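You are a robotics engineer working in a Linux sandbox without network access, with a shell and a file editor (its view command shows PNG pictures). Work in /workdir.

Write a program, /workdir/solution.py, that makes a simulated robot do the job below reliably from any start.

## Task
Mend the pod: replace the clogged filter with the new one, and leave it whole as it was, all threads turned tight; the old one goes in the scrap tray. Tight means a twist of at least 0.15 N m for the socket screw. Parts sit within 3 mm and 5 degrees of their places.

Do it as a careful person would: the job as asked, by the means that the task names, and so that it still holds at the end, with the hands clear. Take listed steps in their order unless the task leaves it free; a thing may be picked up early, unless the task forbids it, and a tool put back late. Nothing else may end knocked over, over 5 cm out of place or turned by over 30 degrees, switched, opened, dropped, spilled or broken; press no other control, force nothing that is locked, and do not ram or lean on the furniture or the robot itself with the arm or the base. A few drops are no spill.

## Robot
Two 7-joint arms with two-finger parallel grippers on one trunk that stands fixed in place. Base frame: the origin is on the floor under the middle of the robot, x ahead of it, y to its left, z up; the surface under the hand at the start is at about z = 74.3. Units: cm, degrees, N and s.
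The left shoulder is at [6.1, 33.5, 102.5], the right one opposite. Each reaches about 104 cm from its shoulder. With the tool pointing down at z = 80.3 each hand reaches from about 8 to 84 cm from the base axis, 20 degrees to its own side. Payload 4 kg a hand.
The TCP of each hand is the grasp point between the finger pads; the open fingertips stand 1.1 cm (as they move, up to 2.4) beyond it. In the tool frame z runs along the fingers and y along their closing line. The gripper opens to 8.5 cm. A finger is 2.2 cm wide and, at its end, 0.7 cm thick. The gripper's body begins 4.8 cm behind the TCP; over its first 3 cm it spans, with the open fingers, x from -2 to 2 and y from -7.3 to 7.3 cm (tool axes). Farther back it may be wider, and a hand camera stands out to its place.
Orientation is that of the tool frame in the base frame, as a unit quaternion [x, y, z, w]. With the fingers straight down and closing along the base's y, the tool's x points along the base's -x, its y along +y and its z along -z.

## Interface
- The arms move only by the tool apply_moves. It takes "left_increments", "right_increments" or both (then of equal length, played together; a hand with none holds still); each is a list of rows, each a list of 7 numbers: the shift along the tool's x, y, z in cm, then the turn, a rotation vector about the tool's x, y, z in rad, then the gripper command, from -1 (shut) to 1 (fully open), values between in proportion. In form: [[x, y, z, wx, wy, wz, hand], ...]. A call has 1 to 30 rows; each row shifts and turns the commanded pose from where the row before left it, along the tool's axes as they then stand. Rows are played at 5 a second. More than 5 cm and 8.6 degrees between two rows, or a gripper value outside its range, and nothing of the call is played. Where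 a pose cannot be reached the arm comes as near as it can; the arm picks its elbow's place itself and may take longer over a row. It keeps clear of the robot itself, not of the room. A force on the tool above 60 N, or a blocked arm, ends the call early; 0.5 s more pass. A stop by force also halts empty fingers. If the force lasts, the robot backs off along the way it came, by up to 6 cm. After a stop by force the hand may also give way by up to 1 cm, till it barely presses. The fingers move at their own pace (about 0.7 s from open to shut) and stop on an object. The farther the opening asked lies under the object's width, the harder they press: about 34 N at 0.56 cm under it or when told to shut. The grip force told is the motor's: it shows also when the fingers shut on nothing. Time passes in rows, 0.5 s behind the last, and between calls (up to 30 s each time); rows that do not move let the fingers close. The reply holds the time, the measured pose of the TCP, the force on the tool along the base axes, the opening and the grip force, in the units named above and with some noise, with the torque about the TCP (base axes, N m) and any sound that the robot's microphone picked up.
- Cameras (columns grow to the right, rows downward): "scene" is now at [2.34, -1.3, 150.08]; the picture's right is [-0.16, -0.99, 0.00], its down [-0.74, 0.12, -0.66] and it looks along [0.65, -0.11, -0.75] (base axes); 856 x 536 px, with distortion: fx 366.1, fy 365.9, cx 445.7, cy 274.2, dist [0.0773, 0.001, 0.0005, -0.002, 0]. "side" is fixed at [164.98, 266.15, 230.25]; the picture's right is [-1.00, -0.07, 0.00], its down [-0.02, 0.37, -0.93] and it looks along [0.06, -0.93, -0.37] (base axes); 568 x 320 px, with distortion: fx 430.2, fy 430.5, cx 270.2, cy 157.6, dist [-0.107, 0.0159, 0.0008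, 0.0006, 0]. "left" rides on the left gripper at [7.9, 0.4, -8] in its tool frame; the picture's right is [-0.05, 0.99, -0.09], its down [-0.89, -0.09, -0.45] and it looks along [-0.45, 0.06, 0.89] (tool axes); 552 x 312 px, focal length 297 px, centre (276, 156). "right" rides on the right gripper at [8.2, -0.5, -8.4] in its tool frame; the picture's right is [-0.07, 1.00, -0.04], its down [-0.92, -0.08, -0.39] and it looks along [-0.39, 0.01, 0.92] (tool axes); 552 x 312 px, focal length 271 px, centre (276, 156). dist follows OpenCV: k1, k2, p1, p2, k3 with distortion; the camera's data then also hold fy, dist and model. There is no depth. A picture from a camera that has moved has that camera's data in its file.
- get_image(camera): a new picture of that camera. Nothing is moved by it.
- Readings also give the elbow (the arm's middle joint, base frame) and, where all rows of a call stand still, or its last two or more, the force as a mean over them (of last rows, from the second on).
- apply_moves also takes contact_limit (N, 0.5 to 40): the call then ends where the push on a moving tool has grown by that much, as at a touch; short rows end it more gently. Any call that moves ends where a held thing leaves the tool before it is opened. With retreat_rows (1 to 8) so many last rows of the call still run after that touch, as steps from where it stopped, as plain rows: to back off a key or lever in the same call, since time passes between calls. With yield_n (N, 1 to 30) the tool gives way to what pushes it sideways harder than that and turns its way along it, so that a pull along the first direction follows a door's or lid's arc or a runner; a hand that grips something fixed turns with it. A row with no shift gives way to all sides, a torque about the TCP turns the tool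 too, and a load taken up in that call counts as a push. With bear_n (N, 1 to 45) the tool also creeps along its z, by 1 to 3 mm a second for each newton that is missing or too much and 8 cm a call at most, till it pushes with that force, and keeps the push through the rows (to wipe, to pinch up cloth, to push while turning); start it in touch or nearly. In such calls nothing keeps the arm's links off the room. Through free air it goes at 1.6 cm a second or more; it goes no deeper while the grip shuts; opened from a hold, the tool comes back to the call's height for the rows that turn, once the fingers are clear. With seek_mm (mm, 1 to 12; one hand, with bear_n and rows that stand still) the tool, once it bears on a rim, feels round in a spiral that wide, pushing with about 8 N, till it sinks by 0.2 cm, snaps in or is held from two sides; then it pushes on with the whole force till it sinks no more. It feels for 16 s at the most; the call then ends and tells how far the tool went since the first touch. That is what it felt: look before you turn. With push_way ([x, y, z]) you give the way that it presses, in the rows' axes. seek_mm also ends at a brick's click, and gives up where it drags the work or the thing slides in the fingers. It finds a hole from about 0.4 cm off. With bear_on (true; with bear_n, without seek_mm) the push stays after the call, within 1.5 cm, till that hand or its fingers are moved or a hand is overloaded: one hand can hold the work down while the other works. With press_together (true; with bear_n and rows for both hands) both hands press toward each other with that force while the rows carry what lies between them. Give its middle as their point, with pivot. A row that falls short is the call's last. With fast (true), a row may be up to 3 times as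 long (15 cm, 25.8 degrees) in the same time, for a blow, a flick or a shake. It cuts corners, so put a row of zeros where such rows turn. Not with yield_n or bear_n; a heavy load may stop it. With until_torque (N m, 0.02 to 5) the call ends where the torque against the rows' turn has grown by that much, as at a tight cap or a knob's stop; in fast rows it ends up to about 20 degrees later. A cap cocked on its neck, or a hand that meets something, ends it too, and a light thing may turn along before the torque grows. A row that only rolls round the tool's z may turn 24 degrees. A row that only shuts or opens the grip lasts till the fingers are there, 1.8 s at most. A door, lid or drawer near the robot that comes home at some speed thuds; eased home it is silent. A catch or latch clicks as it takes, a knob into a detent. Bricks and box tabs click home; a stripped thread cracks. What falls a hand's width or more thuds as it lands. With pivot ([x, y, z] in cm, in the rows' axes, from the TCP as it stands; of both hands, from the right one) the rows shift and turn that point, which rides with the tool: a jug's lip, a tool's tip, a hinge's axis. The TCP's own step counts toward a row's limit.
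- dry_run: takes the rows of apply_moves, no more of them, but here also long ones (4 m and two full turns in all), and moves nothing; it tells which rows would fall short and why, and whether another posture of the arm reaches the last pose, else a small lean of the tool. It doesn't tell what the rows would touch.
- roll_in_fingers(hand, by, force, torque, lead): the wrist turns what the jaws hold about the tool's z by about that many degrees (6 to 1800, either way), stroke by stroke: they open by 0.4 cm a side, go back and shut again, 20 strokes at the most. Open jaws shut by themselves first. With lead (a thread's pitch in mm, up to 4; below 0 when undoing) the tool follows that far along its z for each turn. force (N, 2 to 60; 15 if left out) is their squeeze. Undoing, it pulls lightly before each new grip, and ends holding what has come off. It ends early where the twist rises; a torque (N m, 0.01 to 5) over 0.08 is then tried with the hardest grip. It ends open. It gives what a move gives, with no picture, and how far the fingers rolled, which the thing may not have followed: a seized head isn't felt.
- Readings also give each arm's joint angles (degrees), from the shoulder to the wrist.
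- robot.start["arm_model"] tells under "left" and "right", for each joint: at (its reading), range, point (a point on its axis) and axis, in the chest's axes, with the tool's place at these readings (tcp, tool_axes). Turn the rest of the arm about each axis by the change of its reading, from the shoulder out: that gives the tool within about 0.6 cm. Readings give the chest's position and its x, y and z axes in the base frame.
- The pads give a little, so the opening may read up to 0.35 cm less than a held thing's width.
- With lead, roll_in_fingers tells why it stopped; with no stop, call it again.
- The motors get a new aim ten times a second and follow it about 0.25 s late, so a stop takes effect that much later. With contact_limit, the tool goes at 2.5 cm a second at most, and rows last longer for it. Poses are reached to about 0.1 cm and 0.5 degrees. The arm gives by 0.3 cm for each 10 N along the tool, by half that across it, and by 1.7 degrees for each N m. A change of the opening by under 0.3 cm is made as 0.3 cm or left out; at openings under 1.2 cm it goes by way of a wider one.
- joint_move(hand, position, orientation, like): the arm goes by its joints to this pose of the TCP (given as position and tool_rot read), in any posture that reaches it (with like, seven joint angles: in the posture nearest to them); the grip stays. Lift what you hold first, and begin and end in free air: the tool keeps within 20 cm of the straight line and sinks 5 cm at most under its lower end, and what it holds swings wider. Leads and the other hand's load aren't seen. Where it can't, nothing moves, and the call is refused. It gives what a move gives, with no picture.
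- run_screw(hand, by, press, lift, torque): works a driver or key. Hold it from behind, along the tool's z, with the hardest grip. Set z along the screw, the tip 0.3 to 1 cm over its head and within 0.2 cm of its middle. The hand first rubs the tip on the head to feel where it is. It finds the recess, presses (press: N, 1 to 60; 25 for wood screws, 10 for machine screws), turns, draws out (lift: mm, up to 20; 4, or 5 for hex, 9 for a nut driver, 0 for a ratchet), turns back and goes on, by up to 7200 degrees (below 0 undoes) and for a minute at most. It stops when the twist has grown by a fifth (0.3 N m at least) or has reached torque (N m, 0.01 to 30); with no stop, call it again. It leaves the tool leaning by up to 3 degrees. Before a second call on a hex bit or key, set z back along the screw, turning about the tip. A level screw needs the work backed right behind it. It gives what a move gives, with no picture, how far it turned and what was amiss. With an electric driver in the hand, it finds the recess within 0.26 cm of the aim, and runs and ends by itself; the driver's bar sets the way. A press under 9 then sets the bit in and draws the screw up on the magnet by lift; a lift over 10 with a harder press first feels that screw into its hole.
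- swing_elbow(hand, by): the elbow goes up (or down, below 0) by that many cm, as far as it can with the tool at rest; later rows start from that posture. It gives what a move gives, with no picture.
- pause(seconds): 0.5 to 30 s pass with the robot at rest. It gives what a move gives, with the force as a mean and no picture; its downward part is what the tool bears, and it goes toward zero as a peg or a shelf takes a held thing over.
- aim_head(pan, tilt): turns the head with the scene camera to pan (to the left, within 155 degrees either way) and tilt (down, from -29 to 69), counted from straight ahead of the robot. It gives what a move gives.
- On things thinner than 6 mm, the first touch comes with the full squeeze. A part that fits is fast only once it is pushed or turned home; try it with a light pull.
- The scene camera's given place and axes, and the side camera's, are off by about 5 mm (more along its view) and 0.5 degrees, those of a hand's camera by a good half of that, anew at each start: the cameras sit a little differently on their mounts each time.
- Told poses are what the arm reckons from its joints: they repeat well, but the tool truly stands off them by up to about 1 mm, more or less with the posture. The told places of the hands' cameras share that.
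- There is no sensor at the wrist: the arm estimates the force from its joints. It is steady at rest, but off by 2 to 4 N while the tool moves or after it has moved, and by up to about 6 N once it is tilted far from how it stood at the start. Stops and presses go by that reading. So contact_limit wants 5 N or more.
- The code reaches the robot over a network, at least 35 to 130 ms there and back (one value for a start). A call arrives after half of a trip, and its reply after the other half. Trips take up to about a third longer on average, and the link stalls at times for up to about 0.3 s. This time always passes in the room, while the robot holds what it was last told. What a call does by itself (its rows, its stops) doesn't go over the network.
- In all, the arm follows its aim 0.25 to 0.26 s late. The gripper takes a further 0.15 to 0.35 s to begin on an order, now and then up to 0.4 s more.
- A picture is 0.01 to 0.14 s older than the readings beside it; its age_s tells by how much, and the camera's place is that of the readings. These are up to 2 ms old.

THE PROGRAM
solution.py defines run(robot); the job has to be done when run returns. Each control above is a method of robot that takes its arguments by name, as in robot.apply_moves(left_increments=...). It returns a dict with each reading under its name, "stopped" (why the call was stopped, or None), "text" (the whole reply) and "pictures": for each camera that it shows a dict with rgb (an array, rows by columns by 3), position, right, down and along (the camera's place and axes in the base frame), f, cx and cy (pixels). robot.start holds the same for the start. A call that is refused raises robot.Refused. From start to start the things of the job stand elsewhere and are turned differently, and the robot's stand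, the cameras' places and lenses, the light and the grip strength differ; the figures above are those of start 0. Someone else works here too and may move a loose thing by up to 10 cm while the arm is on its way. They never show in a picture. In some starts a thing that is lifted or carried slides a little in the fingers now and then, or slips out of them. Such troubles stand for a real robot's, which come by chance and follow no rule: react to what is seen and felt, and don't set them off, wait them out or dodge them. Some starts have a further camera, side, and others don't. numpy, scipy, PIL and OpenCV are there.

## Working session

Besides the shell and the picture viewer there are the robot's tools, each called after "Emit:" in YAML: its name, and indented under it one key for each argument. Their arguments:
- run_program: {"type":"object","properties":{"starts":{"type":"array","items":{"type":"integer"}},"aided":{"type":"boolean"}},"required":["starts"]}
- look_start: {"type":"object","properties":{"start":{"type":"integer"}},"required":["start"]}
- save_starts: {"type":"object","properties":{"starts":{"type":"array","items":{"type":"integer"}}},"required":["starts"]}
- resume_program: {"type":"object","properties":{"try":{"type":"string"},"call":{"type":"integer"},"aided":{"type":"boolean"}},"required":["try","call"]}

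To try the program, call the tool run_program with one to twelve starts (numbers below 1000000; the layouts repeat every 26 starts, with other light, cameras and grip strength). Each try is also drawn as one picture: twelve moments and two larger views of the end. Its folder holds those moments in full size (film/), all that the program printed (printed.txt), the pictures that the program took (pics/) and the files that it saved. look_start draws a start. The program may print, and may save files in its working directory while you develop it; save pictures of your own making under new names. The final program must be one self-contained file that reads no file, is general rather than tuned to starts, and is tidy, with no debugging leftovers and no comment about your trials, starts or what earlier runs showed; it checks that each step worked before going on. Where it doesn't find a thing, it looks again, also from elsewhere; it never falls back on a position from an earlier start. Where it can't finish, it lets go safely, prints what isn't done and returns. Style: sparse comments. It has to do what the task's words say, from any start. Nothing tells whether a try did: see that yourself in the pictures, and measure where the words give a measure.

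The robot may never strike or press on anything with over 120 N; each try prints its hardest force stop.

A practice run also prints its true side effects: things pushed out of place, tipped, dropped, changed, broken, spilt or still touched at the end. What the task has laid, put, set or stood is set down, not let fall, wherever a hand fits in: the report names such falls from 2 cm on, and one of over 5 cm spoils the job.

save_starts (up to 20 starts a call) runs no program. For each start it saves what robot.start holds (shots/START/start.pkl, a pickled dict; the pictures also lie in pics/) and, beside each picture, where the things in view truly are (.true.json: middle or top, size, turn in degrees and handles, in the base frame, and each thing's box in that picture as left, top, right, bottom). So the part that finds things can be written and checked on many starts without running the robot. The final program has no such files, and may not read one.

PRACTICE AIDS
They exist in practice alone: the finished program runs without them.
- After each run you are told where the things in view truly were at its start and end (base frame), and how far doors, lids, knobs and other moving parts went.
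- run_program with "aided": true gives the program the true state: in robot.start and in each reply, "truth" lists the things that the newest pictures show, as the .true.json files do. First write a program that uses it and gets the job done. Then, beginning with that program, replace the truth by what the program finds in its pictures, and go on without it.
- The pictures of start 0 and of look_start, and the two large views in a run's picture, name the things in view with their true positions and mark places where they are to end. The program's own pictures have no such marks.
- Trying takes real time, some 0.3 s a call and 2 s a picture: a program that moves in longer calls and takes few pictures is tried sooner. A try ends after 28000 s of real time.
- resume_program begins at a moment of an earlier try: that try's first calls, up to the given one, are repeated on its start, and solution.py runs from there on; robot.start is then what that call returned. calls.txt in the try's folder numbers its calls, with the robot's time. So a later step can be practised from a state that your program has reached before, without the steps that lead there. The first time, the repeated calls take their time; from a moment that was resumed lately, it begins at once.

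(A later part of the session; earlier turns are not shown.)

Emit:
run_program:
  starts: [2,4,6]
  aided: true

```text
start 2: the program ran to its end; ended at 408 s after 218 calls; force stops 2, the hardest at 70 N; side effects: none; picture: runs/017_start2/film.png
truly, at the start (base frame, cm): new filter middle [79.1, -7.3, 76.2], turned 169.0 degrees; suction plate middle [68.0, 16.4, 82.5], turned -75.0 degrees; socket screw middle [66.4, 22.5, 81.4], turned -75.0 degrees; socket screw middle [69.6, 10.3, 81.4], turned -75.0 degrees; scrap tray top [68.5, -17.6, 75.1], turned -71.0 degrees; tee handle hex key middle [59.8, 45.8, 81.0], turned -75.0 degrees; scrap tray middle [68.5, -17.6, 76.2], turned -71.0 degrees
truly, at the end (base frame, cm): new filter middle [79.1, -7.3, 76.2], turned 169.0 degrees; suction plate middle [68.0, 16.4, 82.5], turned -75.0 degrees; socket screw middle [66.4, 22.5, 81.9], turned 140.0 degrees; socket screw middle [69.6, 10.3, 81.4], turned -74.0 degrees; scrap tray top [68.5, -17.6, 75.1], turned -71.0 degrees; tee handle hex key middle [59.8, 45.9, 81.0], turned -75.0 degrees
Trying again: the left hand met resistance.
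Stopped: the suction plate is nowhere to be seen. Not done: take off the suction plate; take off the touch valve; put the clogged filter in the scrap tray; fit the new filter; fit the touch valve; fit the suction plate; tighten the screws and put the key back.
t 407.8 calls 218 cpu 7

start 4: the program ran to its end; ended at 1030 s after 678 calls; force stops 0; side effects: none; picture: runs/017_start4/film.png
truly, at the start (base frame, cm): new filter middle [53.7, 17.2, 75.6], turned 99.0 degrees; touch valve middle [67.8, 22.1, 82.5], turned -83.0 degrees; suction plate middle [67.8, 22.1, 81.9], turned -83.0 degrees; socket screw middle [67.0, 28.3, 80.8], turned -83.0 degrees; socket screw middle [68.6, 15.8, 80.8], turned -83.0 degrees; scrap tray top [83.6, -0.2, 74.5], turned -8.0 degrees; tee handle hex key middle [63.4, 52.3, 80.4], turned -83.0 degrees
truly, at the end (base frame, cm): new filter middle [53.7, 17.2, 75.6], turned 99.0 degrees; suction plate middle [67.7, 22.1, 81.9], turned -83.0 degrees; socket screw middle [67.0, 28.3, 81.3], turned 30.0 degrees; socket screw middle [68.6, 15.8, 81.3], turned 13.0 degrees; scrap tray top [83.6, -0.2, 74.5], turned -8.0 degrees; tee handle hex key middle [63.4, 52.1, 80.4], turned -83.0 degrees
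Trying again: the key does not go into the socket.
Trying again: the key does not go into the socket.
Trying again: the key does not go into the socket.
Trying again: the suction plate slipped out of the fingers.
Stopped: the suction plate is nowhere to be seen. Not done: take off the suction plate; take off the touch valve; put the clogged filter in the scrap tray; fit the new filter; fit the touch valve; fit the suction plate; tighten the screws and put the key back.
t 1029.7 calls 678 cpu 9

start 6: the program ran to its end; ended at 1079 s after 687 calls; force stops 0; side effects: none; picture: runs/017_start6/film.png
truly, at the start (base frame, cm): new filter middle [56.8, -0.8, 74.6], turned -176.0 degrees; suction plate middle [68.1, 23.9, 81.0], turned -87.0 degrees; socket screw middle [67.8, 30.2, 79.9], turned -87.0 degrees; socket screw middle [68.5, 17.6, 79.9], turned -87.0 degrees; scrap tray top [73.4, 2.1, 73.5], turned -81.0 degrees; tee handle hex key middle [65.9, 54.3, 79.4], turned -87.0 degrees
truly, at the end (base frame, cm): touch valve middle [68.2, 24.0, 81.6], turned -87.0 degrees; suction plate middle [68.2, 23.9, 81.0], turned -87.0 degrees; socket screw middle [67.8, 30.2, 79.9], turned -73.0 degrees; socket screw middle [68.5, 17.6, 80.4], turned 138.0 degrees; clogged filter middle [73.4, 2.2, 75.0], turned -49.0 degrees; scrap tray top [73.4, 2.1, 73.5], turned -81.0 degrees; tee handle hex key middle [70.4, 53.1, 77.6], turned -102.0 degrees
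Trying again: the key does not go into the socket.
Trying again: the left hand met resistance.
Trying again: the new filter cannot be put there as it is held.
Trying again: the new filter cannot be put there as it is held.
Trying again: the new filter cannot be put there as it is held.
Trying again: the new filter cannot be put there as it is held.
Trying again: the new filter cannot be put there as it is held.
Trying again: the key does not meet the plate.
Trying again: no hand can take the hex key where it is.
Trying again: no hand can take the hex key where it is.
Trying again: no hand can take the hex key where it is.
Trying again: no hand can take the hex key where it is.
Trying again: no hand can take the hex key where it is.
Stopped: no hand can take the hex key where it is. Not done: tighten the screws and put the key back.
t 1078.3 calls 687 cpu 21
```

```bash
cd /workdir && cut -c1-210 runs/017_start2/log.txt
```

```text
0 0 STEP find the parts
4 17.1 spot pod [0 0.59] ERR [-0.42 -0.91 -0.35] yaw 14.4/15.0 tilt 0.0/0 #1
10 26.4 calibrated [0.02 -0.05 -0.35 0.15 -0.03 0.18] [0.79 0.79 0.82]
10 26.4 pod [67.97 16.38 74.56 0.00 0.00 14.72] [0.82 0.87 0.80] ERR [-0.03 -0.02 -0.09] yaw 14.7/15.0 tilt 0.0/0 #2
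13 32.1 spot hex key [0.45 0.47 0.53] ERR [0.38 -0.68 -0.14] yaw 14.3/15.0 tilt 0.0/0 #3
13 32.1 spot rack [0.34 0.37 0.77] #4
13 32.1 tray [68.80 -17.18] [10.25 12.32] 19.03 0.97
13 32.1 spot new filter [0.52 0.53 0.64] ERR [-0.03 0.06 -0.14] yaw -0.0/259.0 tilt 0.0/0 #5
13 32.1 STEP find the key's place
16 38.4 follow rack 0.90 [-0.24 0.53 0.00 0.00 0.00 0.49] #6
19 40.1 follow rack 0.91 [0.01 -0.01 0.00 0.00 0.00 -0.04] #7
20 40.1 follow hex key 0.70 [-0.00 0.00 0.00 -0.51 -0.05 0.40] ERR [-0.05 -0.02 -0.14] yaw 14.7/15.0 tilt 0.5/0 #8
20 40.1 STEP undo the screws
22 43.7 screw 0.87 [0.07 -0.06 0.39 0.00 0.00 -3.32] ERR [0.07 -0.07 0.30] yaw 11.4/15.0 tilt 0.0/0 #9
24 45.8 screw 0.84 [0.01 -0.03 0.02 0.00 0.00 12.60] ERR [-0.02 -0.03 -0.07] yaw 27.3/15.0 tilt 0.0/0 #10
24 45.8 key plan 7.83 [[-0.48 -0.18 0.00] 13.69 1.02]
26 49.1 follow hex key 0.78 [-0.00 -0.00 -0.00 0.44 0.04 -0.01] ERR [-0.04 -0.07 -0.14] yaw 14.7/15.0 tilt 0.1/0 #11
29 52.3 follow hex key 0.78 [0.00 0.00 0.00 -0.12 -0.09 -0.03] ERR [-0.05 -0.06 -0.14] yaw 14.7/15.0 tilt 0.2/0 #12
32 55.0 gauge [0.74] [0.05 0.01 -0.06 0.00 1.00 0.00] ERR [0.06 -0.03 -0.08] yaw 14.5/15.0 tilt 1.2/0 #13
35 61.8 gauge [0.66 0.66 0.57 0.66 0.66] [-0.01 -0.04 0.41 -0.00 -1.38 0.00] ERR [0.02 -0.01 -0.02] yaw -92.5/268.0 tilt 0.4/0 #14
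35 61.8 SLID
35 61.8 hold ERR [0.04 0.11 -0.08] yaw -92.5/268.0 tilt 1.4/0
37 63.1 gauge [0.63 0.63 0.58 0.63 0.54] [-0.02 -0.00 0.35 -0.00 -0.09 0.00] ERR [0.04 -0.02 0.03] yaw -92.4/267.0 tilt 1.1/1 #15
37 63.1 SLID
37 63.1 hold ERR [0.05 0.09 -0.03] yaw -92.4/267.0 tilt 0.1/1
39 64.4 gauge [0.62 0.62 0.54 0.63 0.54] [-0.04 0.02 0.07 0.00 0.03 0.00] ERR [-0.05 0.03 -0.06] yaw -92.5/267.0 tilt 1.1/1 #16
39 64.4 hold ERR [-0.01 0.10 -0.05] yaw -92.5/267.0 tilt 0.2/1
40 66.5 flange 0.15 230 470 267.32
52 83.8 seat 3 True [0.02 -0.04 -0.05] [0.05 0.27 -0.42]
53 89.3 stroke 0.03 0.05 [-0.60 -4.00 -1.80] [-0.36 0.09 -0.01]
57 97.6 seat 0 True [0.04 -0.08 -0.04] [0.15 -0.14 -0.49]
58 104.2 stroke 0.09 0.14 [-2.70 -1.70 2.70] [-0.43 0.14 -0.11]
61 111.1 seat 0 False [0.05 -0.07 -0.50] [0.05 -0.07 -0.50]
62 117.7 stroke 0.08 0.22 [-2.00 -2.40 1.70] [-0.24 0.39 -0.06]
65 124.5 seat 0 False [0.04 -0.10 -0.48] [0.04 -0.10 -0.48]
66 131.0 stroke 0.08 0.30 [-1.00 -1.80 2.80] [-0.18 0.36 0.03]
69 137.9 seat 0 False [0.04 -0.08 -0.48] [0.04 -0.08 -0.48]
70 144.4 stroke 0.10 0.40 [-1.70 -2.40 1.60] [-0.17 0.22 -0.01]
73 151.2 seat 0 False [0.03 -0.08 -0.51] [0.03 -0.08 -0.51]
74 158.0 stroke 0.07 0.47 [-1.40 -2.20 2.90] [-0.26 0.36 -0.11]
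77 165.1 seat 0 False [0.05 -0.09 -0.48] [0.05 -0.09 -0.48]
78 171.6 stroke 0.01 0.48 [-2.10 -2.60 -0.50] [-0.16 0.24 -0.03]
82 180.1 gauge [0.69 0.69 0.61 0.69 0.60] [-0.01 0.03 0.05 0.00 -0.32 -0.00] ERR [-0.05 0.00 -0.04] yaw -108.4/252.0 tilt 0.8/1 #17
82 180.1 hold ERR [0.02 0.07 -0.20] yaw -108.4/252.0 tilt 0.1/1
83 182.4 flange -0.02 220 460 251.40
85 185.5 seat 0 False [0.07 -0.11 -0.39] [0.07 -0.11 -0.39]
86 191.4 stroke 0.09 0.48 [-1.00 -0.60 3.50] [0.00 -0.07 -0.01]
89 198.6 seat 0 False [0.04 -0.11 -0.49] [0.04 -0.11 -0.49]
90 205.1 stroke -0.10 0.38 [-1.10 -0.90 0.20] [-0.12 0.08 -0.01]
93 212.1 seat 0 False [0.07 0.02 -0.41] [0.07 0.02 -0.41]
94 218.7 stroke 0.12 0.50 [0.00 -0.50 2.10] [-0.07 0.25 0.06]
97 225.7 seat 0 False [0.09 -0.07 -0.53] [0.09 -0.07 -0.53]
98 232.4 stroke -0.03 0.47 [-2.40 -0.60 2.60] [0.02 -0.22 -0.01]
101 239.4 seat 0 False [0.03 -0.12 -0.49] [0.03 -0.12 -0.49]
102 246.1 stroke -0.00 0.47 [-1.80 0.10 2.30] [-0.26 -0.21 -0.07]
105 253.1 seat 0 False [0.13 -0.03 -0.49] [0.13 -0.03 -0.49]
106 259.8 stroke 0.01 0.48 [-1.30 -1.50 2.60] [-0.08 -0.14 0.00]
109 266.8 seat 0 False [0.05 0.02 -0.52] [0.05 0.02 -0.52]
110 273.4 stroke -0.00 0.48 [-0.10 -0.40 -0.30] [0.02 -0.07 0.06]
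114 279.0 gauge [0.75 0.76 0.66 0.75 0.66] [-0.03 0.05 0.14 0.00 0.27 0.00] ERR [-0.04 -0.02 -0.08] yaw 14.6/15.0 tilt 1.1/1 #18
114 279.0 SLID
114 279.0 hold ERR [-0.16 -0.04 -0.27] yaw 14.6/15.0 tilt 0.2/1
116 280.4 gauge [0.74 0.74 0.75 0.65 0.64] [0.01 -0.01 -0.04 0.00 -0.18 -0.00] ERR [-0.01 -0.02 -0.05] yaw 14.7/15.0 tilt 1.1/1 #19
116 280.4 hold ERR [-0.12 -0.05 -0.29] yaw 14.7/15.0 tilt 0.3/1
119 283.2 rim 4.25 [0.00 0.00 0.00]
122 285.7 rim 4.24 [-0.06 0.05 0.00]
124 287.4 rim 4.25 [0.01 -0.11 0.00]
126 289.0 rim 4.27 [0.08 0.10 0.00]
129 291.5 rim 4.25 [-0.15 -0.03 0.00]
132 293.9 rim 4.25 [0.14 -0.09 0.00]
135 296.4 rim 4.23 [-0.05 0.18 0.00]
137 298.0 rim 4.24 [-0.09 -0.18 0.00]
139 299.7 rim 4.26 [0.20 0.07 0.00]
151 308.9 put hex key [-0.19 0.03 -0.13]
155 312.5 follow hex key 0.78 [-0.00 0.00 0.00 -0.71 0.06 -0.09] ERR [-0.05 -0.10 -0.14] yaw 14.6/15.0 tilt 0.7/0 #20
155 312.5 STEP take off the suction plate
155 312.5 plan suction plate left 0.74 [0.00 -60.26] [0.00 -52.90] [57.00 12.00 74.56]
157 316.6 follow suction plate 0.87 [-0.00 -0.04 0.00 0.00 0.00 -0.01] ERR [-0.02 -0.06 -0.09] yaw 14.7/15.0 tilt 0.0/0 #21
160 319.9 follow suction plate 0.89 [0.01 -0.01 0.00 0.00 0.00 0.10] ERR [-0.01 -0.07 -0.09] yaw 14.8/15.0 tilt 0.0/0 #22
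163 322.3 gauge [0.83] [0.03 -0.00 -0.05 0.00 -0.52 0.00] ERR [-0.00 -0.09 -0.15] yaw 15.0/15.0 tilt 0.5/0 #23
164 323.7 reply creep [stopped in row 4 (left hand): the force on the tool changed by as much as was asked; the commanded pose now lies on the row's line, as far along as th]
PRINT 166 Trying again: the left hand met resistance.
167 326.5 reply creep [stopped in row 4 (left hand): the force on the tool changed by as much as was asked; the commanded pose now lies on the row's line, as far along as th]
170 329.8 reply move [stops so far: 1, the hardest at 66 N stopped in row 6 (left hand): the force on the tool passed its limit at 66 N (the readings are from after the stop); the commanded pose is now the mea]
171 331.5 reply move [stops so far: 2, the hardest at 70 N stopped in row 6 (left hand): the force on the tool passed its limit at 70 N (the readings are from after the stop); the commanded pose is now the mea]
172 332.9 reply creep [stops so far: 2, the hardest at 70 N stopped in row 4 (left hand): the force on the tool changed by as much as was asked; the commanded pose now lies on the row's line, as far along as th
173 333.6 reply creep [stops so far: 2, the hardest at 70 N]
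174 334.3 reply creep [stops so far: 2, the hardest at 70 N]
175 336.3 reply set_fingers [stops so far: 2, the hardest at 70 N]
176 337.7 reply let_go [stops so far: 2, the hardest at 70 N]
177 340.6 reply move [stops so far: 2, the hardest at 70 N]
178 340.6 spot suction plate [0] #24
179 345.0 reply move [stops so far: 2, the hardest at 70 N]
181 346.1 spot suction plate [0] #25
182 351.0 reply move [stops so far: 2, the hardest at 70 N]
183 351.0 spot suction plate [0] #26
184 353.0 reply move [stops so far: 2, the hardest at 70 N]
185 353.0 spot suction plate [0] #27
186 355.6 reply move [stops so far: 2, the hardest at 70 N]
187 355.6 spot suction plate [0] #28
188 358.8 reply move [stops so far: 2, the hardest at 70 N]
189 358.8 spot suction plate [0] #29
190 360.6 reply move [stops so far: 2, the hardest at 70 N]
191 360.6 spot suction plate [0] #30
192 363.3 reply move [stops so far: 2, the hardest at 70 N]
193 363.3 spot suction plate [0] #31
194 366.5 reply move [stops so far: 2, the hardest at 70 N]
195 372.2 reply move [stops so far: 2, the hardest at 70 N]
196 372.2 calibrated [-0.01 -0.35 -0.20 0.16 -0.15 -0.27] [0.80]
196 372.2 pod [67.94 16.37 74.58 0.00 0.00 14.71] [0.60] ERR [-0.06 -0.03 -0.07] yaw 14.7/15.0 tilt 0.0/0 #32
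197 375.9 reply move [stops so far: 2, the hardest at 70 N]
198 375.9 spot suction plate [0] #33
199 377.7 reply move [stops so far: 2, the hardest at 70 N]
200 377.7 spot suction plate [0] #34
201 380.2 reply move [stops so far: 2, the hardest at 70 N]
202 380.2 spot suction plate [0] #35
203 384.1 reply move [stops so far: 2, the hardest at 70 N]
204 387.8 reply move [stops so far: 2, the hardest at 70 N]
205 387.8 spot suction plate [0] #36
206 389.6 reply move [stops so far: 2, the hardest at 70 N]
207 389.6 spot suction plate [0] #37
208 392.1 reply move [stops so far: 2, the hardest at 70 N]
209 392.1 spot suction plate [0] #38
210 395.1 reply move [stops so far: 2, the hardest at 70 N]
211 398.8 reply move [stops so far: 2, the hardest at 70 N]
212 398.8 spot suction plate [0] #39
213 400.6 reply move [stops so far: 2, the hardest at 70 N]
214 400.6 spot suction plate [0] #40
215 403.2 reply move [stops so far: 2, the hardest at 70 N]
216 403.2 spot suction plate [0] #41
PRINT 216 Stopped: the suction plate is nowhere to be seen. Not done: take off the suction plate; take off the touch valve; put the clogged filter in the scrap tray; fit the new filter; fit the touch valve; fit
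217 404.8 reply creep [stops so far: 2, the hardest at 70 N]
218 407.8 reply move [stops so far: 2, the hardest at 70 N]
PRINT 218 t 407.8 calls 218 cpu 7
```

```bash
cd /workdir && grep -v "spot suction\|stops so far" runs/017_start4/log.txt | cut -c1-170 | head -90
```

```text
0 0 STEP find the parts
4 16.8 spot pod [0 0.59 0.66] ERR [-0.74 -0.36 0.25] yaw 7.5/7.0 tilt 0.0/0 #1
10 25.8 calibrated [0.17 0.03 -0.06 -0.19 0.04 0.25] [0.84 0.83 0.84]
10 25.8 pod [67.82 22.09 74.03 0.00 0.00 7.34] [0.77 0.79 0.82] ERR [0.02 -0.01 -0.02] yaw 7.3/7.0 tilt 0.0/0 #2
13 31.1 spot hex key [0.41 0.45 0.52] ERR [0.16 0.23 -0.07] yaw 6.7/7.0 tilt 0.0/0 #3
13 31.1 spot rack [0.34 0.45 0.75] #4
13 31.1 tray [83.85 -0.49] [11.64 12.48] 81.18 0.94
13 31.1 spot new filter [0.47 0.56 0.68] ERR [0.08 0.16 -0.07] yaw -0.0/189.0 tilt 0.0/0 #5
13 31.1 STEP find the key's place
16 36.2 follow rack 0.91 [-0.04 -0.12 0.00 0.00 0.00 0.07] #6
19 38.0 follow rack 0.92 [-0.01 -0.05 0.00 0.00 0.00 0.02] #7
20 38.0 follow hex key 0.75 [-0.00 -0.00 0.00 -0.47 -0.11 0.68] ERR [0.00 -0.05 -0.07] yaw 7.4/7.0 tilt 0.5/0 #8
20 38.0 STEP undo the screws
22 41.6 screw 0.86 [-0.00 0.04 0.17 0.00 0.00 15.01] ERR [0.03 0.06 0.15] yaw 22.3/7.0 tilt 0.0/0 #9
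24 43.6 screw 0.86 [-0.00 -0.02 0.18 0.00 0.00 37.99] ERR [0.02 0.03 0.16] yaw 45.3/7.0 tilt 0.0/0 #10
24 43.6 key plan 7.41 [[-0.46 -0.17 0.00] 18.82 -11.46]
26 47.3 follow hex key 0.76 [-0.00 -0.00 0.00 0.19 -0.09 -0.06] ERR [-0.00 -0.07 -0.07] yaw 7.3/7.0 tilt 0.4/0 #11
29 50.5 follow hex key 0.76 [0.00 0.00 0.00 -0.17 -0.15 -0.06] ERR [-0.02 -0.06 -0.07] yaw 7.2/7.0 tilt 0.6/0 #12
32 52.7 gauge [0.72] [0.04 0.02 -0.10 0.00 0.50 0.00] ERR [0.07 -0.01 0.03] yaw 7.3/7.0 tilt 1.0/0 #13
35 58.9 gauge [0.63 0.63 0.63 0.49 0.51] [-0.03 -0.01 -0.04 -0.00 -0.56 -0.00] ERR [-0.08 0.02 0.09] yaw -74.9/-75.0 tilt 0.1/1 #14
35 58.9 hold ERR [-0.07 0.03 -0.05] yaw -74.9/-75.0 tilt 0.1/1
36 61.0 flange -0.00 240 480 285.33
59 90.7 seat 7 False [0.04 0.05 -0.20] [-0.10 -0.05 -0.32]
60 96.3 stroke -0.07 0.11 [0.80 3.10 -1.10] [0.03 -0.54 0.13]
PRINT 170 Trying again: the key does not go into the socket.
173 257.8 gauge [0.70 0.70 0.59 0.66 0.59] [0.02 -0.01 0.51 -0.00 -1.41 -0.00] ERR [-0.03 0.02 0.11] yaw 7.5/7.0 tilt 1.0/0 #15
173 257.8 SLID
173 257.8 hold ERR [-0.11 0.04 0.02] yaw 7.5/7.0 tilt 1.5/0
175 259.1 gauge [0.70 0.70 0.70 0.58 0.58] [-0.01 0.00 0.03 -0.00 0.09 -0.00] ERR [-0.02 0.06 0.08] yaw 7.3/7.0 tilt 0.6/1 #16
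175 259.1 hold ERR [-0.09 0.07 0.02] yaw 7.3/7.0 tilt 0.0/1
178 261.9 rim 4.43 [0.00 0.00 0.00]
181 264.3 rim 4.42 [-0.06 0.05 0.00]
183 266.0 rim 4.43 [0.01 -0.11 0.00]
185 267.7 rim 4.44 [0.08 0.10 0.00]
197 276.9 put hex key [-0.14 0.03 0.03]
201 280.3 follow hex key 0.79 [-0.00 0.00 0.00 -1.97 0.06 -0.03] ERR [0.00 -0.00 -0.07] yaw 7.3/7.0 tilt 2.0/2 #17
203 284.8 screw 0.87 [0.02 0.04 0.34 0.00 0.00 45.52] ERR [0.05 0.06 0.32] yaw 52.9/7.0 tilt 0.0/0 #18
205 286.9 screw 0.86 [0.03 -0.05 0.33 0.00 0.00 24.70] ERR [0.05 0.01 0.21] yaw 32.0/175.0 tilt 0.0/0 #19
205 286.9 key plan 7.43 [[-1.96 -0.19 0.00] 19.80 -12.47]
207 290.6 follow hex key 0.76 [-0.00 0.00 0.00 0.07 0.13 -0.05] ERR [0.01 -0.01 -0.07] yaw 7.3/7.0 tilt 1.9/2 #20
210 294.0 follow hex key 0.76 [0.00 0.00 0.00 -0.11 -0.34 0.00] ERR [-0.02 0.00 -0.07] yaw 7.3/7.0 tilt 2.0/2 #21
213 296.1 gauge [0.73] [0.08 0.00 -0.09 -0.00 0.49 0.00] ERR [0.09 -0.02 0.02] yaw 7.4/7.0 tilt 2.4/2 #22
216 302.6 gauge [0.72 0.73 0.73 0.60 0.72] [-0.06 -0.02 0.19 -0.00 -0.94 -0.00] ERR [-0.02 0.08 0.06] yaw -87.9/-88.0 tilt 0.5/0 #23
216 302.6 SLID
216 302.6 hold ERR [-0.02 0.19 -0.03] yaw -87.9/-88.0 tilt 0.9/0
218 303.9 gauge [0.71 0.71 0.71 0.58 0.71] [-0.02 -0.02 0.00 0.00 -0.07 0.00] ERR [0.04 0.08 0.09] yaw -88.2/-88.0 tilt 0.4/1 #24
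218 303.9 hold ERR [0.02 0.16 -0.00] yaw -88.2/-88.0 tilt 0.1/1
219 306.0 flange 0.07 240 480 272.04
222 310.6 seat 0 True [0.01 -0.00 -0.28] [-0.02 0.11 -0.31]
223 316.4 stroke -0.04 0.29 [-1.10 -1.10 0.60] [-0.59 -0.16 -0.01]
226 323.1 seat 0 False [0.00 0.05 -0.59] [0.00 0.05 -0.59]
227 329.6 stroke -0.05 0.24 [-2.00 -1.40 0.30] [-0.61 -0.33 0.03]
230 336.6 seat 0 False [0.05 0.03 -0.54] [0.05 0.03 -0.54]
231 343.1 stroke 0.06 0.30 [-0.10 0.60 4.30] [-0.79 0.03 -0.04]
PRINT 341 Trying again: the key does not go into the socket.
344 504.3 gauge [0.73 0.73 0.73 0.63 0.61] [0.01 0.02 0.60 -0.00 0.22 0.00] ERR [0.12 0.02 0.03] yaw 7.6/8.0 tilt 0.9/0 #25
344 504.3 SLID
344 504.3 hold ERR [0.01 0.01 -0.13] yaw 7.6/8.0 tilt 0.5/0
346 505.7 gauge [0.72 0.72 0.71 0.61 0.60] [-0.03 -0.00 -0.00 0.00 0.03 -0.00] ERR [0.06 0.03 -0.01] yaw 7.6/8.0 tilt 0.6/1 #26
346 505.7 hold ERR [-0.02 0.02 -0.17] yaw 7.6/8.0 tilt 0.4/1
358 515.2 put hex key [-0.06 -0.04 -0.11]
362 518.6 follow hex key 0.76 [-0.00 0.00 0.00 -2.57 -0.35 -0.28] ERR [0.05 0.05 -0.07] yaw 7.1/7.0 tilt 2.6/3 #27
364 523.1 screw 0.87 [-0.00 0.02 0.18 0.00 0.00 17.11] ERR [0.03 0.04 0.16] yaw 24.4/7.0 tilt 0.0/0 #28
366 525.2 screw 0.85 [-0.01 -0.03 0.43 0.00 0.00 -6.37] ERR [0.01 0.03 0.11] yaw 1.0/125.0 tilt 0.0/0 #29
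366 525.2 key plan 7.44 [[-2.50 -0.66 0.00] 20.26 -13.19]
368 528.7 follow hex key 0.72 [-0.00 -0.00 -0.00 0.19 -0.03 -0.14] ERR [0.05 0.03 -0.07] yaw 6.9/7.0 tilt 2.4/3 #30
371 532.0 follow hex key 0.76 [0.00 0.00 0.00 -0.17 -0.18 -0.08] ERR [0.03 0.05 -0.07] yaw 6.8/7.0 tilt 2.6/3 #31
374 534.4 gauge [0.68] [0.05 0.02 -0.12 -0.00 0.10 0.00] ERR [0.09 0.02 0.05] yaw 7.1/7.0 tilt 2.6/3 #32
377 541.6 gauge [0.65 0.65 0.65 0.51 0.64] [-0.06 -0.03 -0.05 -0.00 -0.98 0.00] ERR [0.01 0.03 0.06] yaw -119.0/241.0 tilt 0.6/0 #33
377 541.6 SLID
377 541.6 hold ERR [0.05 0.07 -0.06] yaw -119.0/241.0 tilt 0.7/0
379 543.0 gauge [0.69 0.69 0.69 0.52 0.52] [-0.01 -0.01 -0.00 -0.00 0.03 -0.00] ERR [0.03 0.02 0.12] yaw -118.9/241.0 tilt 0.1/0 #34
379 543.0 hold ERR [0.06 0.06 0.00] yaw -118.9/241.0 tilt 0.1/0
380 545.3 flange 0.04 240 480 240.97
382 548.4 seat 0 False [0.03 0.10 -0.54] [0.03 0.10 -0.54]
383 555.0 stroke -0.02 0.41 [-1.70 -2.40 0.10] [-0.37 -0.26 -0.04]
389 565.2 seat 1 False [-0.02 -0.04 -0.05] [0.01 0.07 -0.53]
390 571.8 stroke 0.05 0.46 [1.00 -1.60 3.50] [-0.54 0.14 -0.03]
393 578.6 seat 0 False [0.01 -0.05 -0.50] [0.01 -0.05 -0.50]
394 585.1 stroke 0.03 0.49 [-0.30 -2.20 6.10] [-0.47 -0.17 -0.11]
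398 593.7 gauge [0.65 0.67 0.67 0.56 0.66] [-0.03 0.02 0.01 -0.00 -0.79 0.00] ERR [-0.03 0.06 0.12] yaw -95.8/264.0 tilt 0.8/1 #35
398 593.7 hold ERR [0.01 0.04 -0.04] yaw -95.8/264.0 tilt 0.1/1
399 595.8 flange -0.01 220 460 264.44
423 629.5 seat 7 True [-0.06 -0.05 -0.29] [0.02 -0.04 -0.32]
424 635.2 stroke 0.03 0.21 [-3.10 1.40 2.20] [-0.21 0.19 -0.04]
427 642.2 seat 0 False [-0.09 -0.07 -0.61] [-0.09 -0.07 -0.61]
428 648.7 stroke -0.01 0.20 [-1.60 0.70 3.60] [-0.37 0.09 -0.05]
431 655.7 seat 0 False [-0.07 -0.05 -0.55] [-0.07 -0.05 -0.55]
432 662.3 stroke 0.02 0.22 [-0.50 -1.10 4.30] [-0.38 0.22 -0.03]
435 669.4 seat 0 False [-0.11 -0.07 -0.49] [-0.11 -0.07 -0.49]
```

```bash
cd /workdir && grep -v "spot suction\|stops so far\|seat 0 False\| stroke" runs/017_start6/log.txt | cut -c1-170 | sed -n '10,175p'
```

```text
16 37.3 follow rack 0.85 [-0.09 -0.38 0.00 0.00 0.00 -0.17] #6
19 39.2 follow rack 0.90 [-0.00 -0.00 0.00 0.00 0.00 0.05] #7
20 39.2 follow hex key 0.68 [-0.00 0.00 0.00 -0.69 0.09 0.92] ERR [-0.06 0.02 -0.20] yaw 3.5/3.0 tilt 0.7/0 #8
20 39.2 STEP undo the screws
22 43.2 screw 0.91 [-0.01 0.09 0.02 0.00 0.00 47.25] ERR [-0.07 0.05 -0.24] yaw 50.6/3.0 tilt 0.0/0 #9
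24 45.4 screw 0.90 [0.01 0.02 0.03 0.00 0.00 36.00] ERR [-0.08 -0.01 -0.23] yaw 39.3/3.0 tilt 0.0/0 #10
24 45.4 key plan 7.37 [[-0.70 0.05 0.00] 19.97 -16.45]
26 49.3 follow hex key 0.78 [-0.00 -0.00 -0.00 0.28 -0.24 -0.13] ERR [-0.08 -0.01 -0.20] yaw 3.4/3.0 tilt 0.4/0 #11
29 52.8 follow hex key 0.77 [0.00 0.00 0.00 0.05 -0.08 0.04] ERR [-0.09 -0.02 -0.20] yaw 3.4/3.0 tilt 0.4/0 #12
32 55.4 gauge [0.71] [0.04 -0.03 -0.16 -0.00 -0.37 -0.00] ERR [-0.08 -0.04 -0.04] yaw 3.3/3.0 tilt 0.4/0 #13
35 61.9 gauge [0.70 0.70 0.70 0.59 0.67] [0.02 -0.01 0.03 -0.00 -0.14 0.00] ERR [-0.05 -0.06 -0.10] yaw -80.5/-81.0 tilt 0.4/0 #14
35 61.9 hold ERR [-0.09 -0.04 -0.22] yaw -80.5/-81.0 tilt 0.3/0
36 64.1 flange -0.01 240 480 279.35
48 82.4 seat 3 True [-0.01 0.00 -0.13] [0.01 -0.00 -0.51]
53 97.0 seat 0 True [-0.01 -0.01 -0.15] [-0.02 -0.01 -0.46]
58 112.2 seat 0 True [0.02 0.02 -0.05] [-0.02 0.00 -0.48]
80 184.0 gauge [0.66 0.66 0.65 0.49 0.61] [0.03 0.01 -0.08 -0.00 -0.05 0.00] ERR [-0.02 -0.06 -0.04] yaw -129.4/231.0 tilt 0.4/0 #15
80 184.0 hold ERR [-0.01 -0.01 -0.26] yaw -129.4/231.0 tilt 0.2/0
81 186.2 flange -0.00 230 470 230.59
PRINT 190 Trying again: the key does not go into the socket.
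193 354.7 gauge [0.73 0.73 0.62 0.73 0.66] [0.03 0.00 -0.04 -0.00 -0.18 0.00] ERR [-0.09 -0.08 -0.10] yaw 3.4/3.0 tilt 0.6/0 #16
193 354.7 hold ERR [-0.13 -0.10 -0.29] yaw 3.4/3.0 tilt 0.2/0
205 365.4 put hex key [0.01 0.07 0.00]
209 369.1 follow hex key 0.77 [-0.00 0.00 0.00 -0.48 -0.03 -0.12] ERR [-0.07 -0.01 -0.20] yaw 3.4/3.0 tilt 0.5/0 #17
211 373.7 screw 0.88 [-0.03 0.07 0.03 0.00 0.00 16.92] ERR [-0.09 0.02 -0.22] yaw 20.3/0.0 tilt 0.0/0 #18
211 373.7 key plan 3.82 [[-0.47 -0.06 0.00] 19.86 -16.46]
213 378.3 follow hex key 0.78 [-0.00 -0.00 -0.00 0.39 0.10 0.09] ERR [-0.06 -0.05 -0.20] yaw 3.5/3.0 tilt 0.1/0 #19
216 382.0 follow hex key 0.75 [0.00 0.00 0.00 -0.07 -0.01 -0.08] ERR [-0.06 -0.04 -0.20] yaw 3.4/3.0 tilt 0.2/0 #20
219 384.4 gauge [0.70] [0.03 -0.02 -0.15 -0.00 -0.24 0.00] ERR [-0.04 0.00 -0.05] yaw 3.6/3.0 tilt 0.3/0 #21
222 391.4 gauge [0.69 0.69 0.69 0.53 0.67] [0.01 -0.03 -0.06 -0.00 0.00 -0.00] ERR [-0.05 -0.05 -0.07] yaw -99.7/260.0 tilt 0.2/0 #22
222 391.4 hold ERR [-0.09 -0.02 -0.27] yaw -99.7/260.0 tilt 0.2/0
223 393.7 flange -0.02 230 470 260.27
235 411.9 seat 3 True [-0.03 0.02 -0.13] [0.01 0.03 -0.42]
240 426.5 seat 0 True [0.00 -0.09 -0.10] [0.01 -0.02 -0.50]
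249 455.9 seat 0 True [-0.01 -0.16 -0.06] [0.00 -0.08 -0.49]
258 485.3 seat 0 True [-0.02 -0.11 -0.13] [-0.04 -0.13 -0.48]
263 500.8 seat 0 True [0.02 -0.12 -0.14] [-0.02 -0.09 -0.44]
268 513.5 gauge [0.66 0.68 0.61 0.66 0.70] [-0.02 0.00 -0.10 0.00 -2.44 -0.00] ERR [-0.25 -0.07 0.05] yaw 3.6/4.0 tilt 2.7/1 #23
268 513.5 SLID
268 513.5 hold ERR [-0.27 -0.10 -0.08] yaw 3.6/4.0 tilt 2.5/1
270 515.0 gauge [0.67 0.67 0.64 0.73 0.61] [0.03 0.01 0.10 -0.00 2.63 -0.00] ERR [-0.03 -0.02 -0.10] yaw 3.6/4.0 tilt 2.6/2 #24
270 515.0 SLID
270 515.0 hold ERR [-0.04 -0.04 -0.23] yaw 3.6/4.0 tilt 2.9/2
272 516.5 gauge [0.68 0.59 0.47 0.68 0.70] [0.04 -0.05 -0.02 0.00 0.06 0.00] ERR [-0.01 -0.06 -0.04] yaw 3.6/4.0 tilt 0.3/1 #25
272 516.5 hold ERR [-0.07 -0.14 -0.19] yaw 3.6/4.0 tilt 0.1/1
284 527.2 put hex key [-0.00 -0.00 0.00]
288 532.4 follow hex key 0.78 [-0.00 0.00 0.00 -0.32 -0.41 -0.33] ERR [-0.01 -0.12 -0.20] yaw 3.2/3.0 tilt 0.5/0 #26
288 532.4 STEP take off the suction plate
288 532.4 plan suction plate left 0.90 [0.00 -78.28] [0.00 -70.26] [57.00 18.00 72.90]
290 536.7 follow suction plate 0.83 [0.01 0.02 0.00 0.00 0.00 0.12] ERR [-0.01 -0.01 -0.25] yaw 3.5/3.0 tilt 0.0/0 #27
293 540.3 follow suction plate 0.85 [0.00 0.02 0.00 0.00 0.00 0.15] ERR [-0.01 0.01 -0.25] yaw 3.6/3.0 tilt 0.0/0 #28
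296 543.6 gauge [0.74] [0.02 -0.01 -0.11 0.00 -0.25 0.00] ERR [-0.10 -0.01 -0.15] yaw 3.7/3.0 tilt 0.2/0 #29
297 545.3 reply creep [stopped in row 5 (left hand): the force on the tool changed by as much as was asked; the commanded pose now lies on the row's line, as far along as
PRINT 299 Trying again: the left hand met resistance.
300 548.3 reply creep [stopped in row 3 (left hand): the force on the tool changed by as much as was asked; the commanded pose now lies on the row's line, as far along as
304 552.8 gauge [0.80 0.84 0.69 0.83 0.43] [0.04 -0.01 0.01 -0.00 -0.52 -0.00] ERR [-0.05 -0.04 -0.08] yaw 3.2/3.0 tilt 1.2/0 #30
304 552.8 hold ERR [-0.08 0.01 -0.18] yaw 3.2/3.0 tilt 0.5/0
307 555.9 put suction plate [0.05 0.03 0.03]
311 559.6 follow suction plate 0.83 [0.07 -0.04 0.00 0.00 0.00 -0.41] ERR [-0.03 -0.04 -0.25] yaw 2.9/3.0 tilt 0.0/0 #31
311 559.6 plan suction plate left 0.90 [0.00 -70.65] [0.00 -70.26] [57.00 18.00 72.90]
313 561.1 follow suction plate 0.81 [0.01 0.01 0.00 0.00 0.00 0.02] ERR [-0.03 -0.03 -0.25] yaw 3.0/3.0 tilt 0.0/0 #32
316 564.8 follow suction plate 0.88 [-0.01 0.01 0.00 0.00 0.00 -0.39] ERR [-0.04 -0.02 -0.25] yaw 2.6/3.0 tilt 0.0/0 #33
319 567.4 gauge [0.79] [0.03 -0.03 -0.10 -0.00 0.49 0.00] ERR [-0.09 -0.05 -0.15] yaw 2.8/3.0 tilt 0.5/0 #34
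322 570.0 gauge [0.81 0.83 0.84 0.68 0.44] [-0.03 0.00 0.01 -0.00 -0.16 0.00] ERR [-0.08 -0.06 -0.09] yaw 3.3/3.0 tilt 0.6/0 #35
322 570.0 hold ERR [-0.10 -0.06 -0.18] yaw 3.3/3.0 tilt 0.2/0
325 573.2 put suction plate [0.05 -0.04 0.00]
329 577.3 follow suction plate 0.84 [0.09 -0.03 0.00 0.00 0.00 0.07] ERR [-0.01 -0.03 -0.25] yaw 3.4/3.0 tilt 0.0/0 #36
329 577.3 STEP take off the touch valve
329 577.3 plan touch valve left 0.04 [0.00 11.72] [0.00 3.34] [57.00 33.00 72.90]
331 582.4 follow touch valve 0.71 [0.03 0.10 0.00 0.00 0.00 -0.00] ERR [-0.09 -0.04 -0.20] yaw 3.3/2.0 tilt 0.0/0 #37
334 586.2 follow touch valve 0.79 [-0.04 0.01 0.00 0.00 0.00 -0.00] ERR [-0.13 -0.03 -0.20] yaw 3.3/2.0 tilt 0.0/0 #38
337 589.3 gauge [0.75] [0.05 -0.00 -0.10 -0.00 0.14 0.00] ERR [-0.08 -0.01 -0.10] yaw 3.6/3.0 tilt 0.2/0 #39
340 593.3 gauge [0.67 0.67 0.67 0.67 0.50] [0.01 -0.01 -0.02 0.00 -0.20 -0.00] ERR [-0.04 0.04 -0.03] yaw 3.0/2.0 tilt 0.3/0 #40
340 593.3 hold ERR [-0.11 0.02 -0.15] yaw 3.0/2.0 tilt 0.3/0
343 596.6 put touch valve [0.05 0.00 0.02]
347 600.3 follow touch valve 0.76 [0.04 0.01 0.00 0.00 0.00 0.00] ERR [-0.16 0.02 -0.20] yaw 3.3/3.0 tilt 0.0/0 #41
347 600.3 STEP put the clogged filter in the scrap tray
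349 604.8 tray [73.39 2.12] [10.57 13.97] 8.95 0.98
349 604.8 plan clogged filter left 0.92 [12.00 -53.08] [12.00 -28.89] [73.39 2.12 73.30]
351 608.4 follow clogged filter 0.82 [0.05 0.08 0.00 0.00 0.00 -0.00] ERR [-0.08 -0.05 -0.20] yaw 3.3/4.0 tilt 0.0/0 #42
354 612.9 follow clogged filter 0.73 [0.00 0.06 0.00 0.00 0.00 -0.00] ERR [-0.08 0.01 -0.20] yaw 3.3/4.0 tilt 0.0/0 #43
357 616.0 gauge [0.67] [0.06 -0.01 -0.04 -0.00 -1.64 -0.00] ERR [-0.11 -0.01 -0.14] yaw 3.3/5.0 tilt 1.6/0 #44
360 622.2 gauge [0.65 0.70 0.62 0.65 0.62] [-0.04 0.01 -0.00 0.00 4.18 -0.00] ERR [-0.06 -0.05 -0.19] yaw 8.9/10.0 tilt 2.5/0 #45
360 622.2 SLID
360 622.2 hold ERR [-0.07 -0.05 -0.25] yaw 8.8/10.0 tilt 4.2/0
362 624.3 gauge [0.68 0.67 0.65 0.66 0.65] [0.05 -0.01 -0.02 0.00 0.27 -0.00] ERR [0.00 -0.02 -0.17] yaw 38.9/40.0 tilt 1.4/4 #46
362 624.3 hold ERR [-0.06 -0.02 -0.25] yaw 38.9/40.0 tilt 0.3/4
365 627.9 put clogged filter [0.01 -0.01 0.03]
369 632.5 follow clogged filter 0.77 [-0.06 0.14 0.00 0.00 0.00 -0.00] ERR [-0.15 -0.00 -0.20] yaw 38.9/41.0 tilt 0.0/0 #47
369 632.5 STEP fit the new filter
369 632.5 plan new filter left 0.51 [0.00 4.01] [0.00 -18.28] [68.08 23.86 77.50]
371 635.2 follow new filter 0.70 [0.13 0.40 0.00 0.00 0.00 0.00] ERR [-0.04 0.05 -0.20] yaw -0.0/-86.0 tilt 0.0/0 #48
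374 638.7 follow new filter 0.69 [-0.04 0.03 0.00 0.00 0.00 0.00] ERR [-0.07 0.08 -0.20] yaw -0.0/-86.0 tilt 0.0/0 #49
377 641.8 gauge [0.61] [0.06 -0.03 -0.15 -0.00 -0.45 -0.00] ERR [-0.10 0.02 -0.06] yaw 0.1/-86.0 tilt 0.4/1 #50
380 646.3 gauge [0.57 0.63 0.56 0.49 0.50] [0.18 0.00 -0.16 0.00 5.36 0.00] ERR [0.22 -0.15 0.06] yaw 3.1/-83.0 tilt 4.7/1 #51
380 646.3 SLID
380 646.3 hold ERR [0.18 -0.15 -0.09] yaw 3.1/-83.0 tilt 5.1/1
382 650.0 gauge [0.63 0.63 0.52 0.52 0.47] [0.04 -0.00 -0.13 -0.00 -0.41 0.00] ERR [0.00 0.22 0.13] yaw 93.4/7.0 tilt 1.1/5 #52
382 650.0 SLID
382 650.0 hold ERR [0.00 0.16 -0.01] yaw 93.4/7.0 tilt 0.7/5
PRINT 382 Trying again: the new filter cannot be put there as it is held.
385 654.4 gauge [0.60 0.60 0.59 0.57 0.46] [-0.17 0.01 0.25 -0.00 -2.85 -0.00] ERR [0.01 0.06 -0.08] yaw 33.6/-52.0 tilt 3.3/5 #53
385 654.4 SLID
385 654.4 hold ERR [-0.04 0.03 -0.22] yaw 33.6/-52.0 tilt 2.8/5
387 655.9 gauge [0.60 0.60 0.54 0.54 0.50] [0.07 0.01 -0.10 -0.00 -0.32 -0.00] ERR [0.03 0.04 0.05] yaw 33.6/-53.0 tilt 1.0/2 #54
387 655.9 SLID
387 655.9 hold ERR [-0.02 0.01 -0.09] yaw 33.6/-53.0 tilt 0.5/2
389 657.4 gauge [0.60 0.60 0.57 0.50 0.43] [-0.05 -0.02 0.06 0.00 0.23 0.00] ERR [-0.01 -0.03 -0.00] yaw 33.0/-53.0 tilt 0.4/2 #55
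389 657.4 hold ERR [-0.01 -0.07 -0.09] yaw 33.0/-53.0 tilt 0.3/2
392 660.5 put new filter [0.02 0.02 0.15]
396 664.6 follow new filter 0.71 [-0.13 0.09 0.00 0.00 0.00 -0.00] ERR [-0.15 0.01 -0.20] yaw 33.3/-53.0 tilt 0.0/0 #56
396 664.6 plan new filter left 0.05 [0.00 3.33] [0.00 -18.28] [68.08 23.86 77.50]
398 666.3 follow new filter 0.70 [0.02 0.00 0.00 0.00 0.00 -0.00] ERR [-0.14 0.02 -0.20] yaw 33.3/-53.0 tilt 0.0/0 #57
401 669.8 follow new filter 0.58 [-0.05 0.02 0.00 0.00 0.00 -0.00] ERR [-0.20 0.01 -0.20] yaw 33.3/-53.0 tilt 0.0/0 #58
404 672.9 gauge [0.60] [0.07 -0.01 -0.11 -0.00 -0.62 -0.00] ERR [-0.14 -0.05 -0.09] yaw 32.9/-53.0 tilt 0.6/0 #59
407 677.0 gauge [0.53 0.61 0.53 0.48 0.61] [0.29 0.01 -0.38 -0.00 4.22 0.00] ERR [0.27 -0.22 0.20] yaw 3.0/-83.0 tilt 3.5/0 #60
407 677.0 SLID
407 677.0 hold ERR [0.22 -0.20 0.08] yaw 3.0/-83.0 tilt 4.2/0
PRINT 407 Trying again: the new filter cannot be put there as it is held.
410 681.7 gauge [0.63 0.63 0.62 0.56 0.49] [-0.25 -0.02 0.28 0.00 -2.07 -0.00] ERR [-0.00 0.04 -0.04] yaw 33.4/-52.0 tilt 2.8/4 #61
410 681.7 SLID
410 681.7 hold ERR [-0.07 0.02 -0.15] yaw 33.4/-52.0 tilt 2.2/4
412 683.2 gauge [0.65 0.65 0.63 0.52 0.59] [-0.01 0.00 0.02 0.00 0.05 0.00] ERR [0.03 0.03 -0.05] yaw 33.4/-52.0 tilt 0.6/2 #62
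412 683.2 hold ERR [-0.02 0.02 -0.14] yaw 33.4/-52.0 tilt 0.3/2
415 686.3 put new filter [0.10 0.07 0.11]
419 690.4 follow new filter 0.68 [0.03 0.01 0.00 0.00 0.00 -0.00] ERR [-0.09 0.03 -0.20] yaw 33.3/-53.0 tilt 0.0/0 #63
419 690.4 plan new filter left 0.05 [0.00 3.31] [0.00 -18.28] [68.08 23.86 77.50]
421 692.1 follow new filter 0.69 [0.01 -0.01 0.00 0.00 0.00 -0.00] ERR [-0.07 0.02 -0.20] yaw 33.3/-53.0 tilt 0.0/0 #64
424 695.6 follow new filter 0.61 [-0.03 0.04 0.00 0.00 0.00 -0.00] ERR [-0.12 0.04 -0.20] yaw 33.3/-53.0 tilt 0.0/0 #65
427 698.7 gauge [0.56] [0.07 -0.01 -0.14 -0.00 -0.41 0.00] ERR [-0.06 -0.02 -0.06] yaw 33.0/-53.0 tilt 0.5/0 #66
430 702.9 gauge [0.53 0.59 0.54 0.47 0.58] [0.24 0.02 -0.33 0.00 4.45 0.00] ERR [0.24 -0.16 0.25] yaw 3.6/-82.0 tilt 4.1/0 #67
430 702.9 SLID
430 702.9 hold ERR [0.20 -0.15 0.11] yaw 3.6/-82.0 tilt 4.5/0
PRINT 430 Trying again: the new filter cannot be put there as it is held.
433 707.5 gauge [0.61 0.61 0.60 0.59 0.48] [-0.17 -0.00 0.27 0.00 -2.72 0.00] ERR [0.01 -0.05 0.02] yaw 33.1/-52.0 tilt 3.2/4 #68
433 707.5 SLID
433 707.5 hold ERR [-0.05 -0.06 -0.12] yaw 33.1/-52.0 tilt 2.7/4
435 709.0 gauge [0.62 0.62 0.52 0.56 0.46] [-0.03 -0.00 -0.03 0.00 0.00 0.00] ERR [-0.02 -0.03 -0.04] yaw 33.1/-52.0 tilt 0.4/2 #69
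435 709.0 hold ERR [-0.05 -0.05 -0.21] yaw 33.1/-52.0 tilt 0.1/2
438 712.2 put new filter [0.04 0.01 0.07]
442 715.9 follow new filter 0.73 [-0.02 0.07 0.00 0.00 0.00 -0.00] ERR [-0.15 -0.05 -0.20] yaw 33.3/-52.0 tilt 0.0/0 #70
442 715.9 plan new filter left 0.05 [0.00 3.28] [0.00 -18.28] [68.08 23.86 77.50]
444 717.5 follow new filter 0.68 [-0.01 -0.00 0.00 0.00 0.00 -0.00] ERR [-0.16 -0.06 -0.20] yaw 33.3/-52.0 tilt 0.0/0 #71
447 721.1 follow new filter 0.60 [-0.00 0.05 0.00 0.00 0.00 -0.00] ERR [-0.19 -0.02 -0.20] yaw 33.3/-52.0 tilt 0.0/0 #72
450 724.3 gauge [0.58] [0.06 -0.00 -0.10 0.00 -1.04 -0.00] ERR [-0.16 -0.04 -0.10] yaw 33.5/-51.0 tilt 1.0/0 #73
453 728.3 gauge [0.50 0.62 0.54 0.51 0.52] [0.20 0.01 -0.25 0.00 5.49 -0.00] ERR [0.20 -0.18 0.18] yaw 3.3/-82.0 tilt 4.6/0 #74
453 728.3 SLID
453 728.3 hold ERR [0.18 -0.18 0.07] yaw 3.3/-82.0 tilt 5.7/0
PRINT 453 Trying again: the new filter cannot be put there as it is held.
456 732.8 gauge [0.63 0.63 0.63 0.49 0.61] [-0.16 -0.00 0.19 -0.00 -3.12 -0.00] ERR [0.01 -0.01 -0.07] yaw 33.3/-52.0 tilt 4.5/6 #75
456 732.8 SLID
456 732.8 hold ERR [-0.03 -0.01 -0.17] yaw 33.3/-52.0 tilt 3.5/6
458 734.2 gauge [0.62 0.63 0.59 0.49 0.47] [0.03 -0.02 -0.02 0.00 0.13 -0.00] ERR [-0.03 -0.04 -0.08] yaw 33.2/-52.0 tilt 1.0/2 #76
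458 734.2 hold ERR [-0.10 -0.07 -0.21] yaw 33.2/-52.0 tilt 0.1/2
461 737.4 put new filter [-0.01 0.01 0.09]
465 741.1 follow new filter 0.69 [-0.05 0.05 0.00 0.00 0.00 -0.00] ERR [-0.17 0.01 -0.20] yaw 33.3/-52.0 tilt 0.0/0 #77
465 741.1 plan new filter left 0.05 [0.00 3.33] [0.00 -18.28] [68.08 23.86 77.50]
467 742.8 follow new filter 0.67 [0.03 -0.00 0.00 0.00 0.00 -0.00] ERR [-0.15 0.02 -0.20] yaw 33.3/-52.0 tilt 0.0/0 #78
470 746.2 follow new filter 0.61 [-0.02 0.05 0.00 0.00 0.00 -0.00] ERR [-0.19 0.06 -0.20] yaw 33.3/-52.0 tilt 0.0/0 #79
473 749.4 gauge [0.55] [0.08 -0.01 -0.22 -0.00 -0.48 0.00] ERR [-0.12 0.03 0.01] yaw 33.2/-52.0 tilt 0.5/0 #80
476 753.4 gauge [0.54 0.57 0.54 0.48 0.49] [0.03 -0.03 0.06 -0.00 1.66 -0.00] ERR [-0.06 -0.07 -0.04] yaw 3.6/-81.0 tilt 1.3/1 #81
476 753.4 SLID
476 753.4 hold ERR [-0.12 -0.05 -0.25] yaw 3.6/-81.0 tilt 1.8/1
478 754.9 gauge [0.52 0.58 0.52 0.48 0.47] [0.13 0.01 -0.28 0.00 3.27 0.00] ERR [0.21 -0.18 0.22] yaw 3.5/-81.0 tilt 3.0/2 #82
478 754.9 SLID
478 754.9 hold ERR [0.15 -0.16 0.00] yaw 3.5/-81.0 tilt 3.5/2
```

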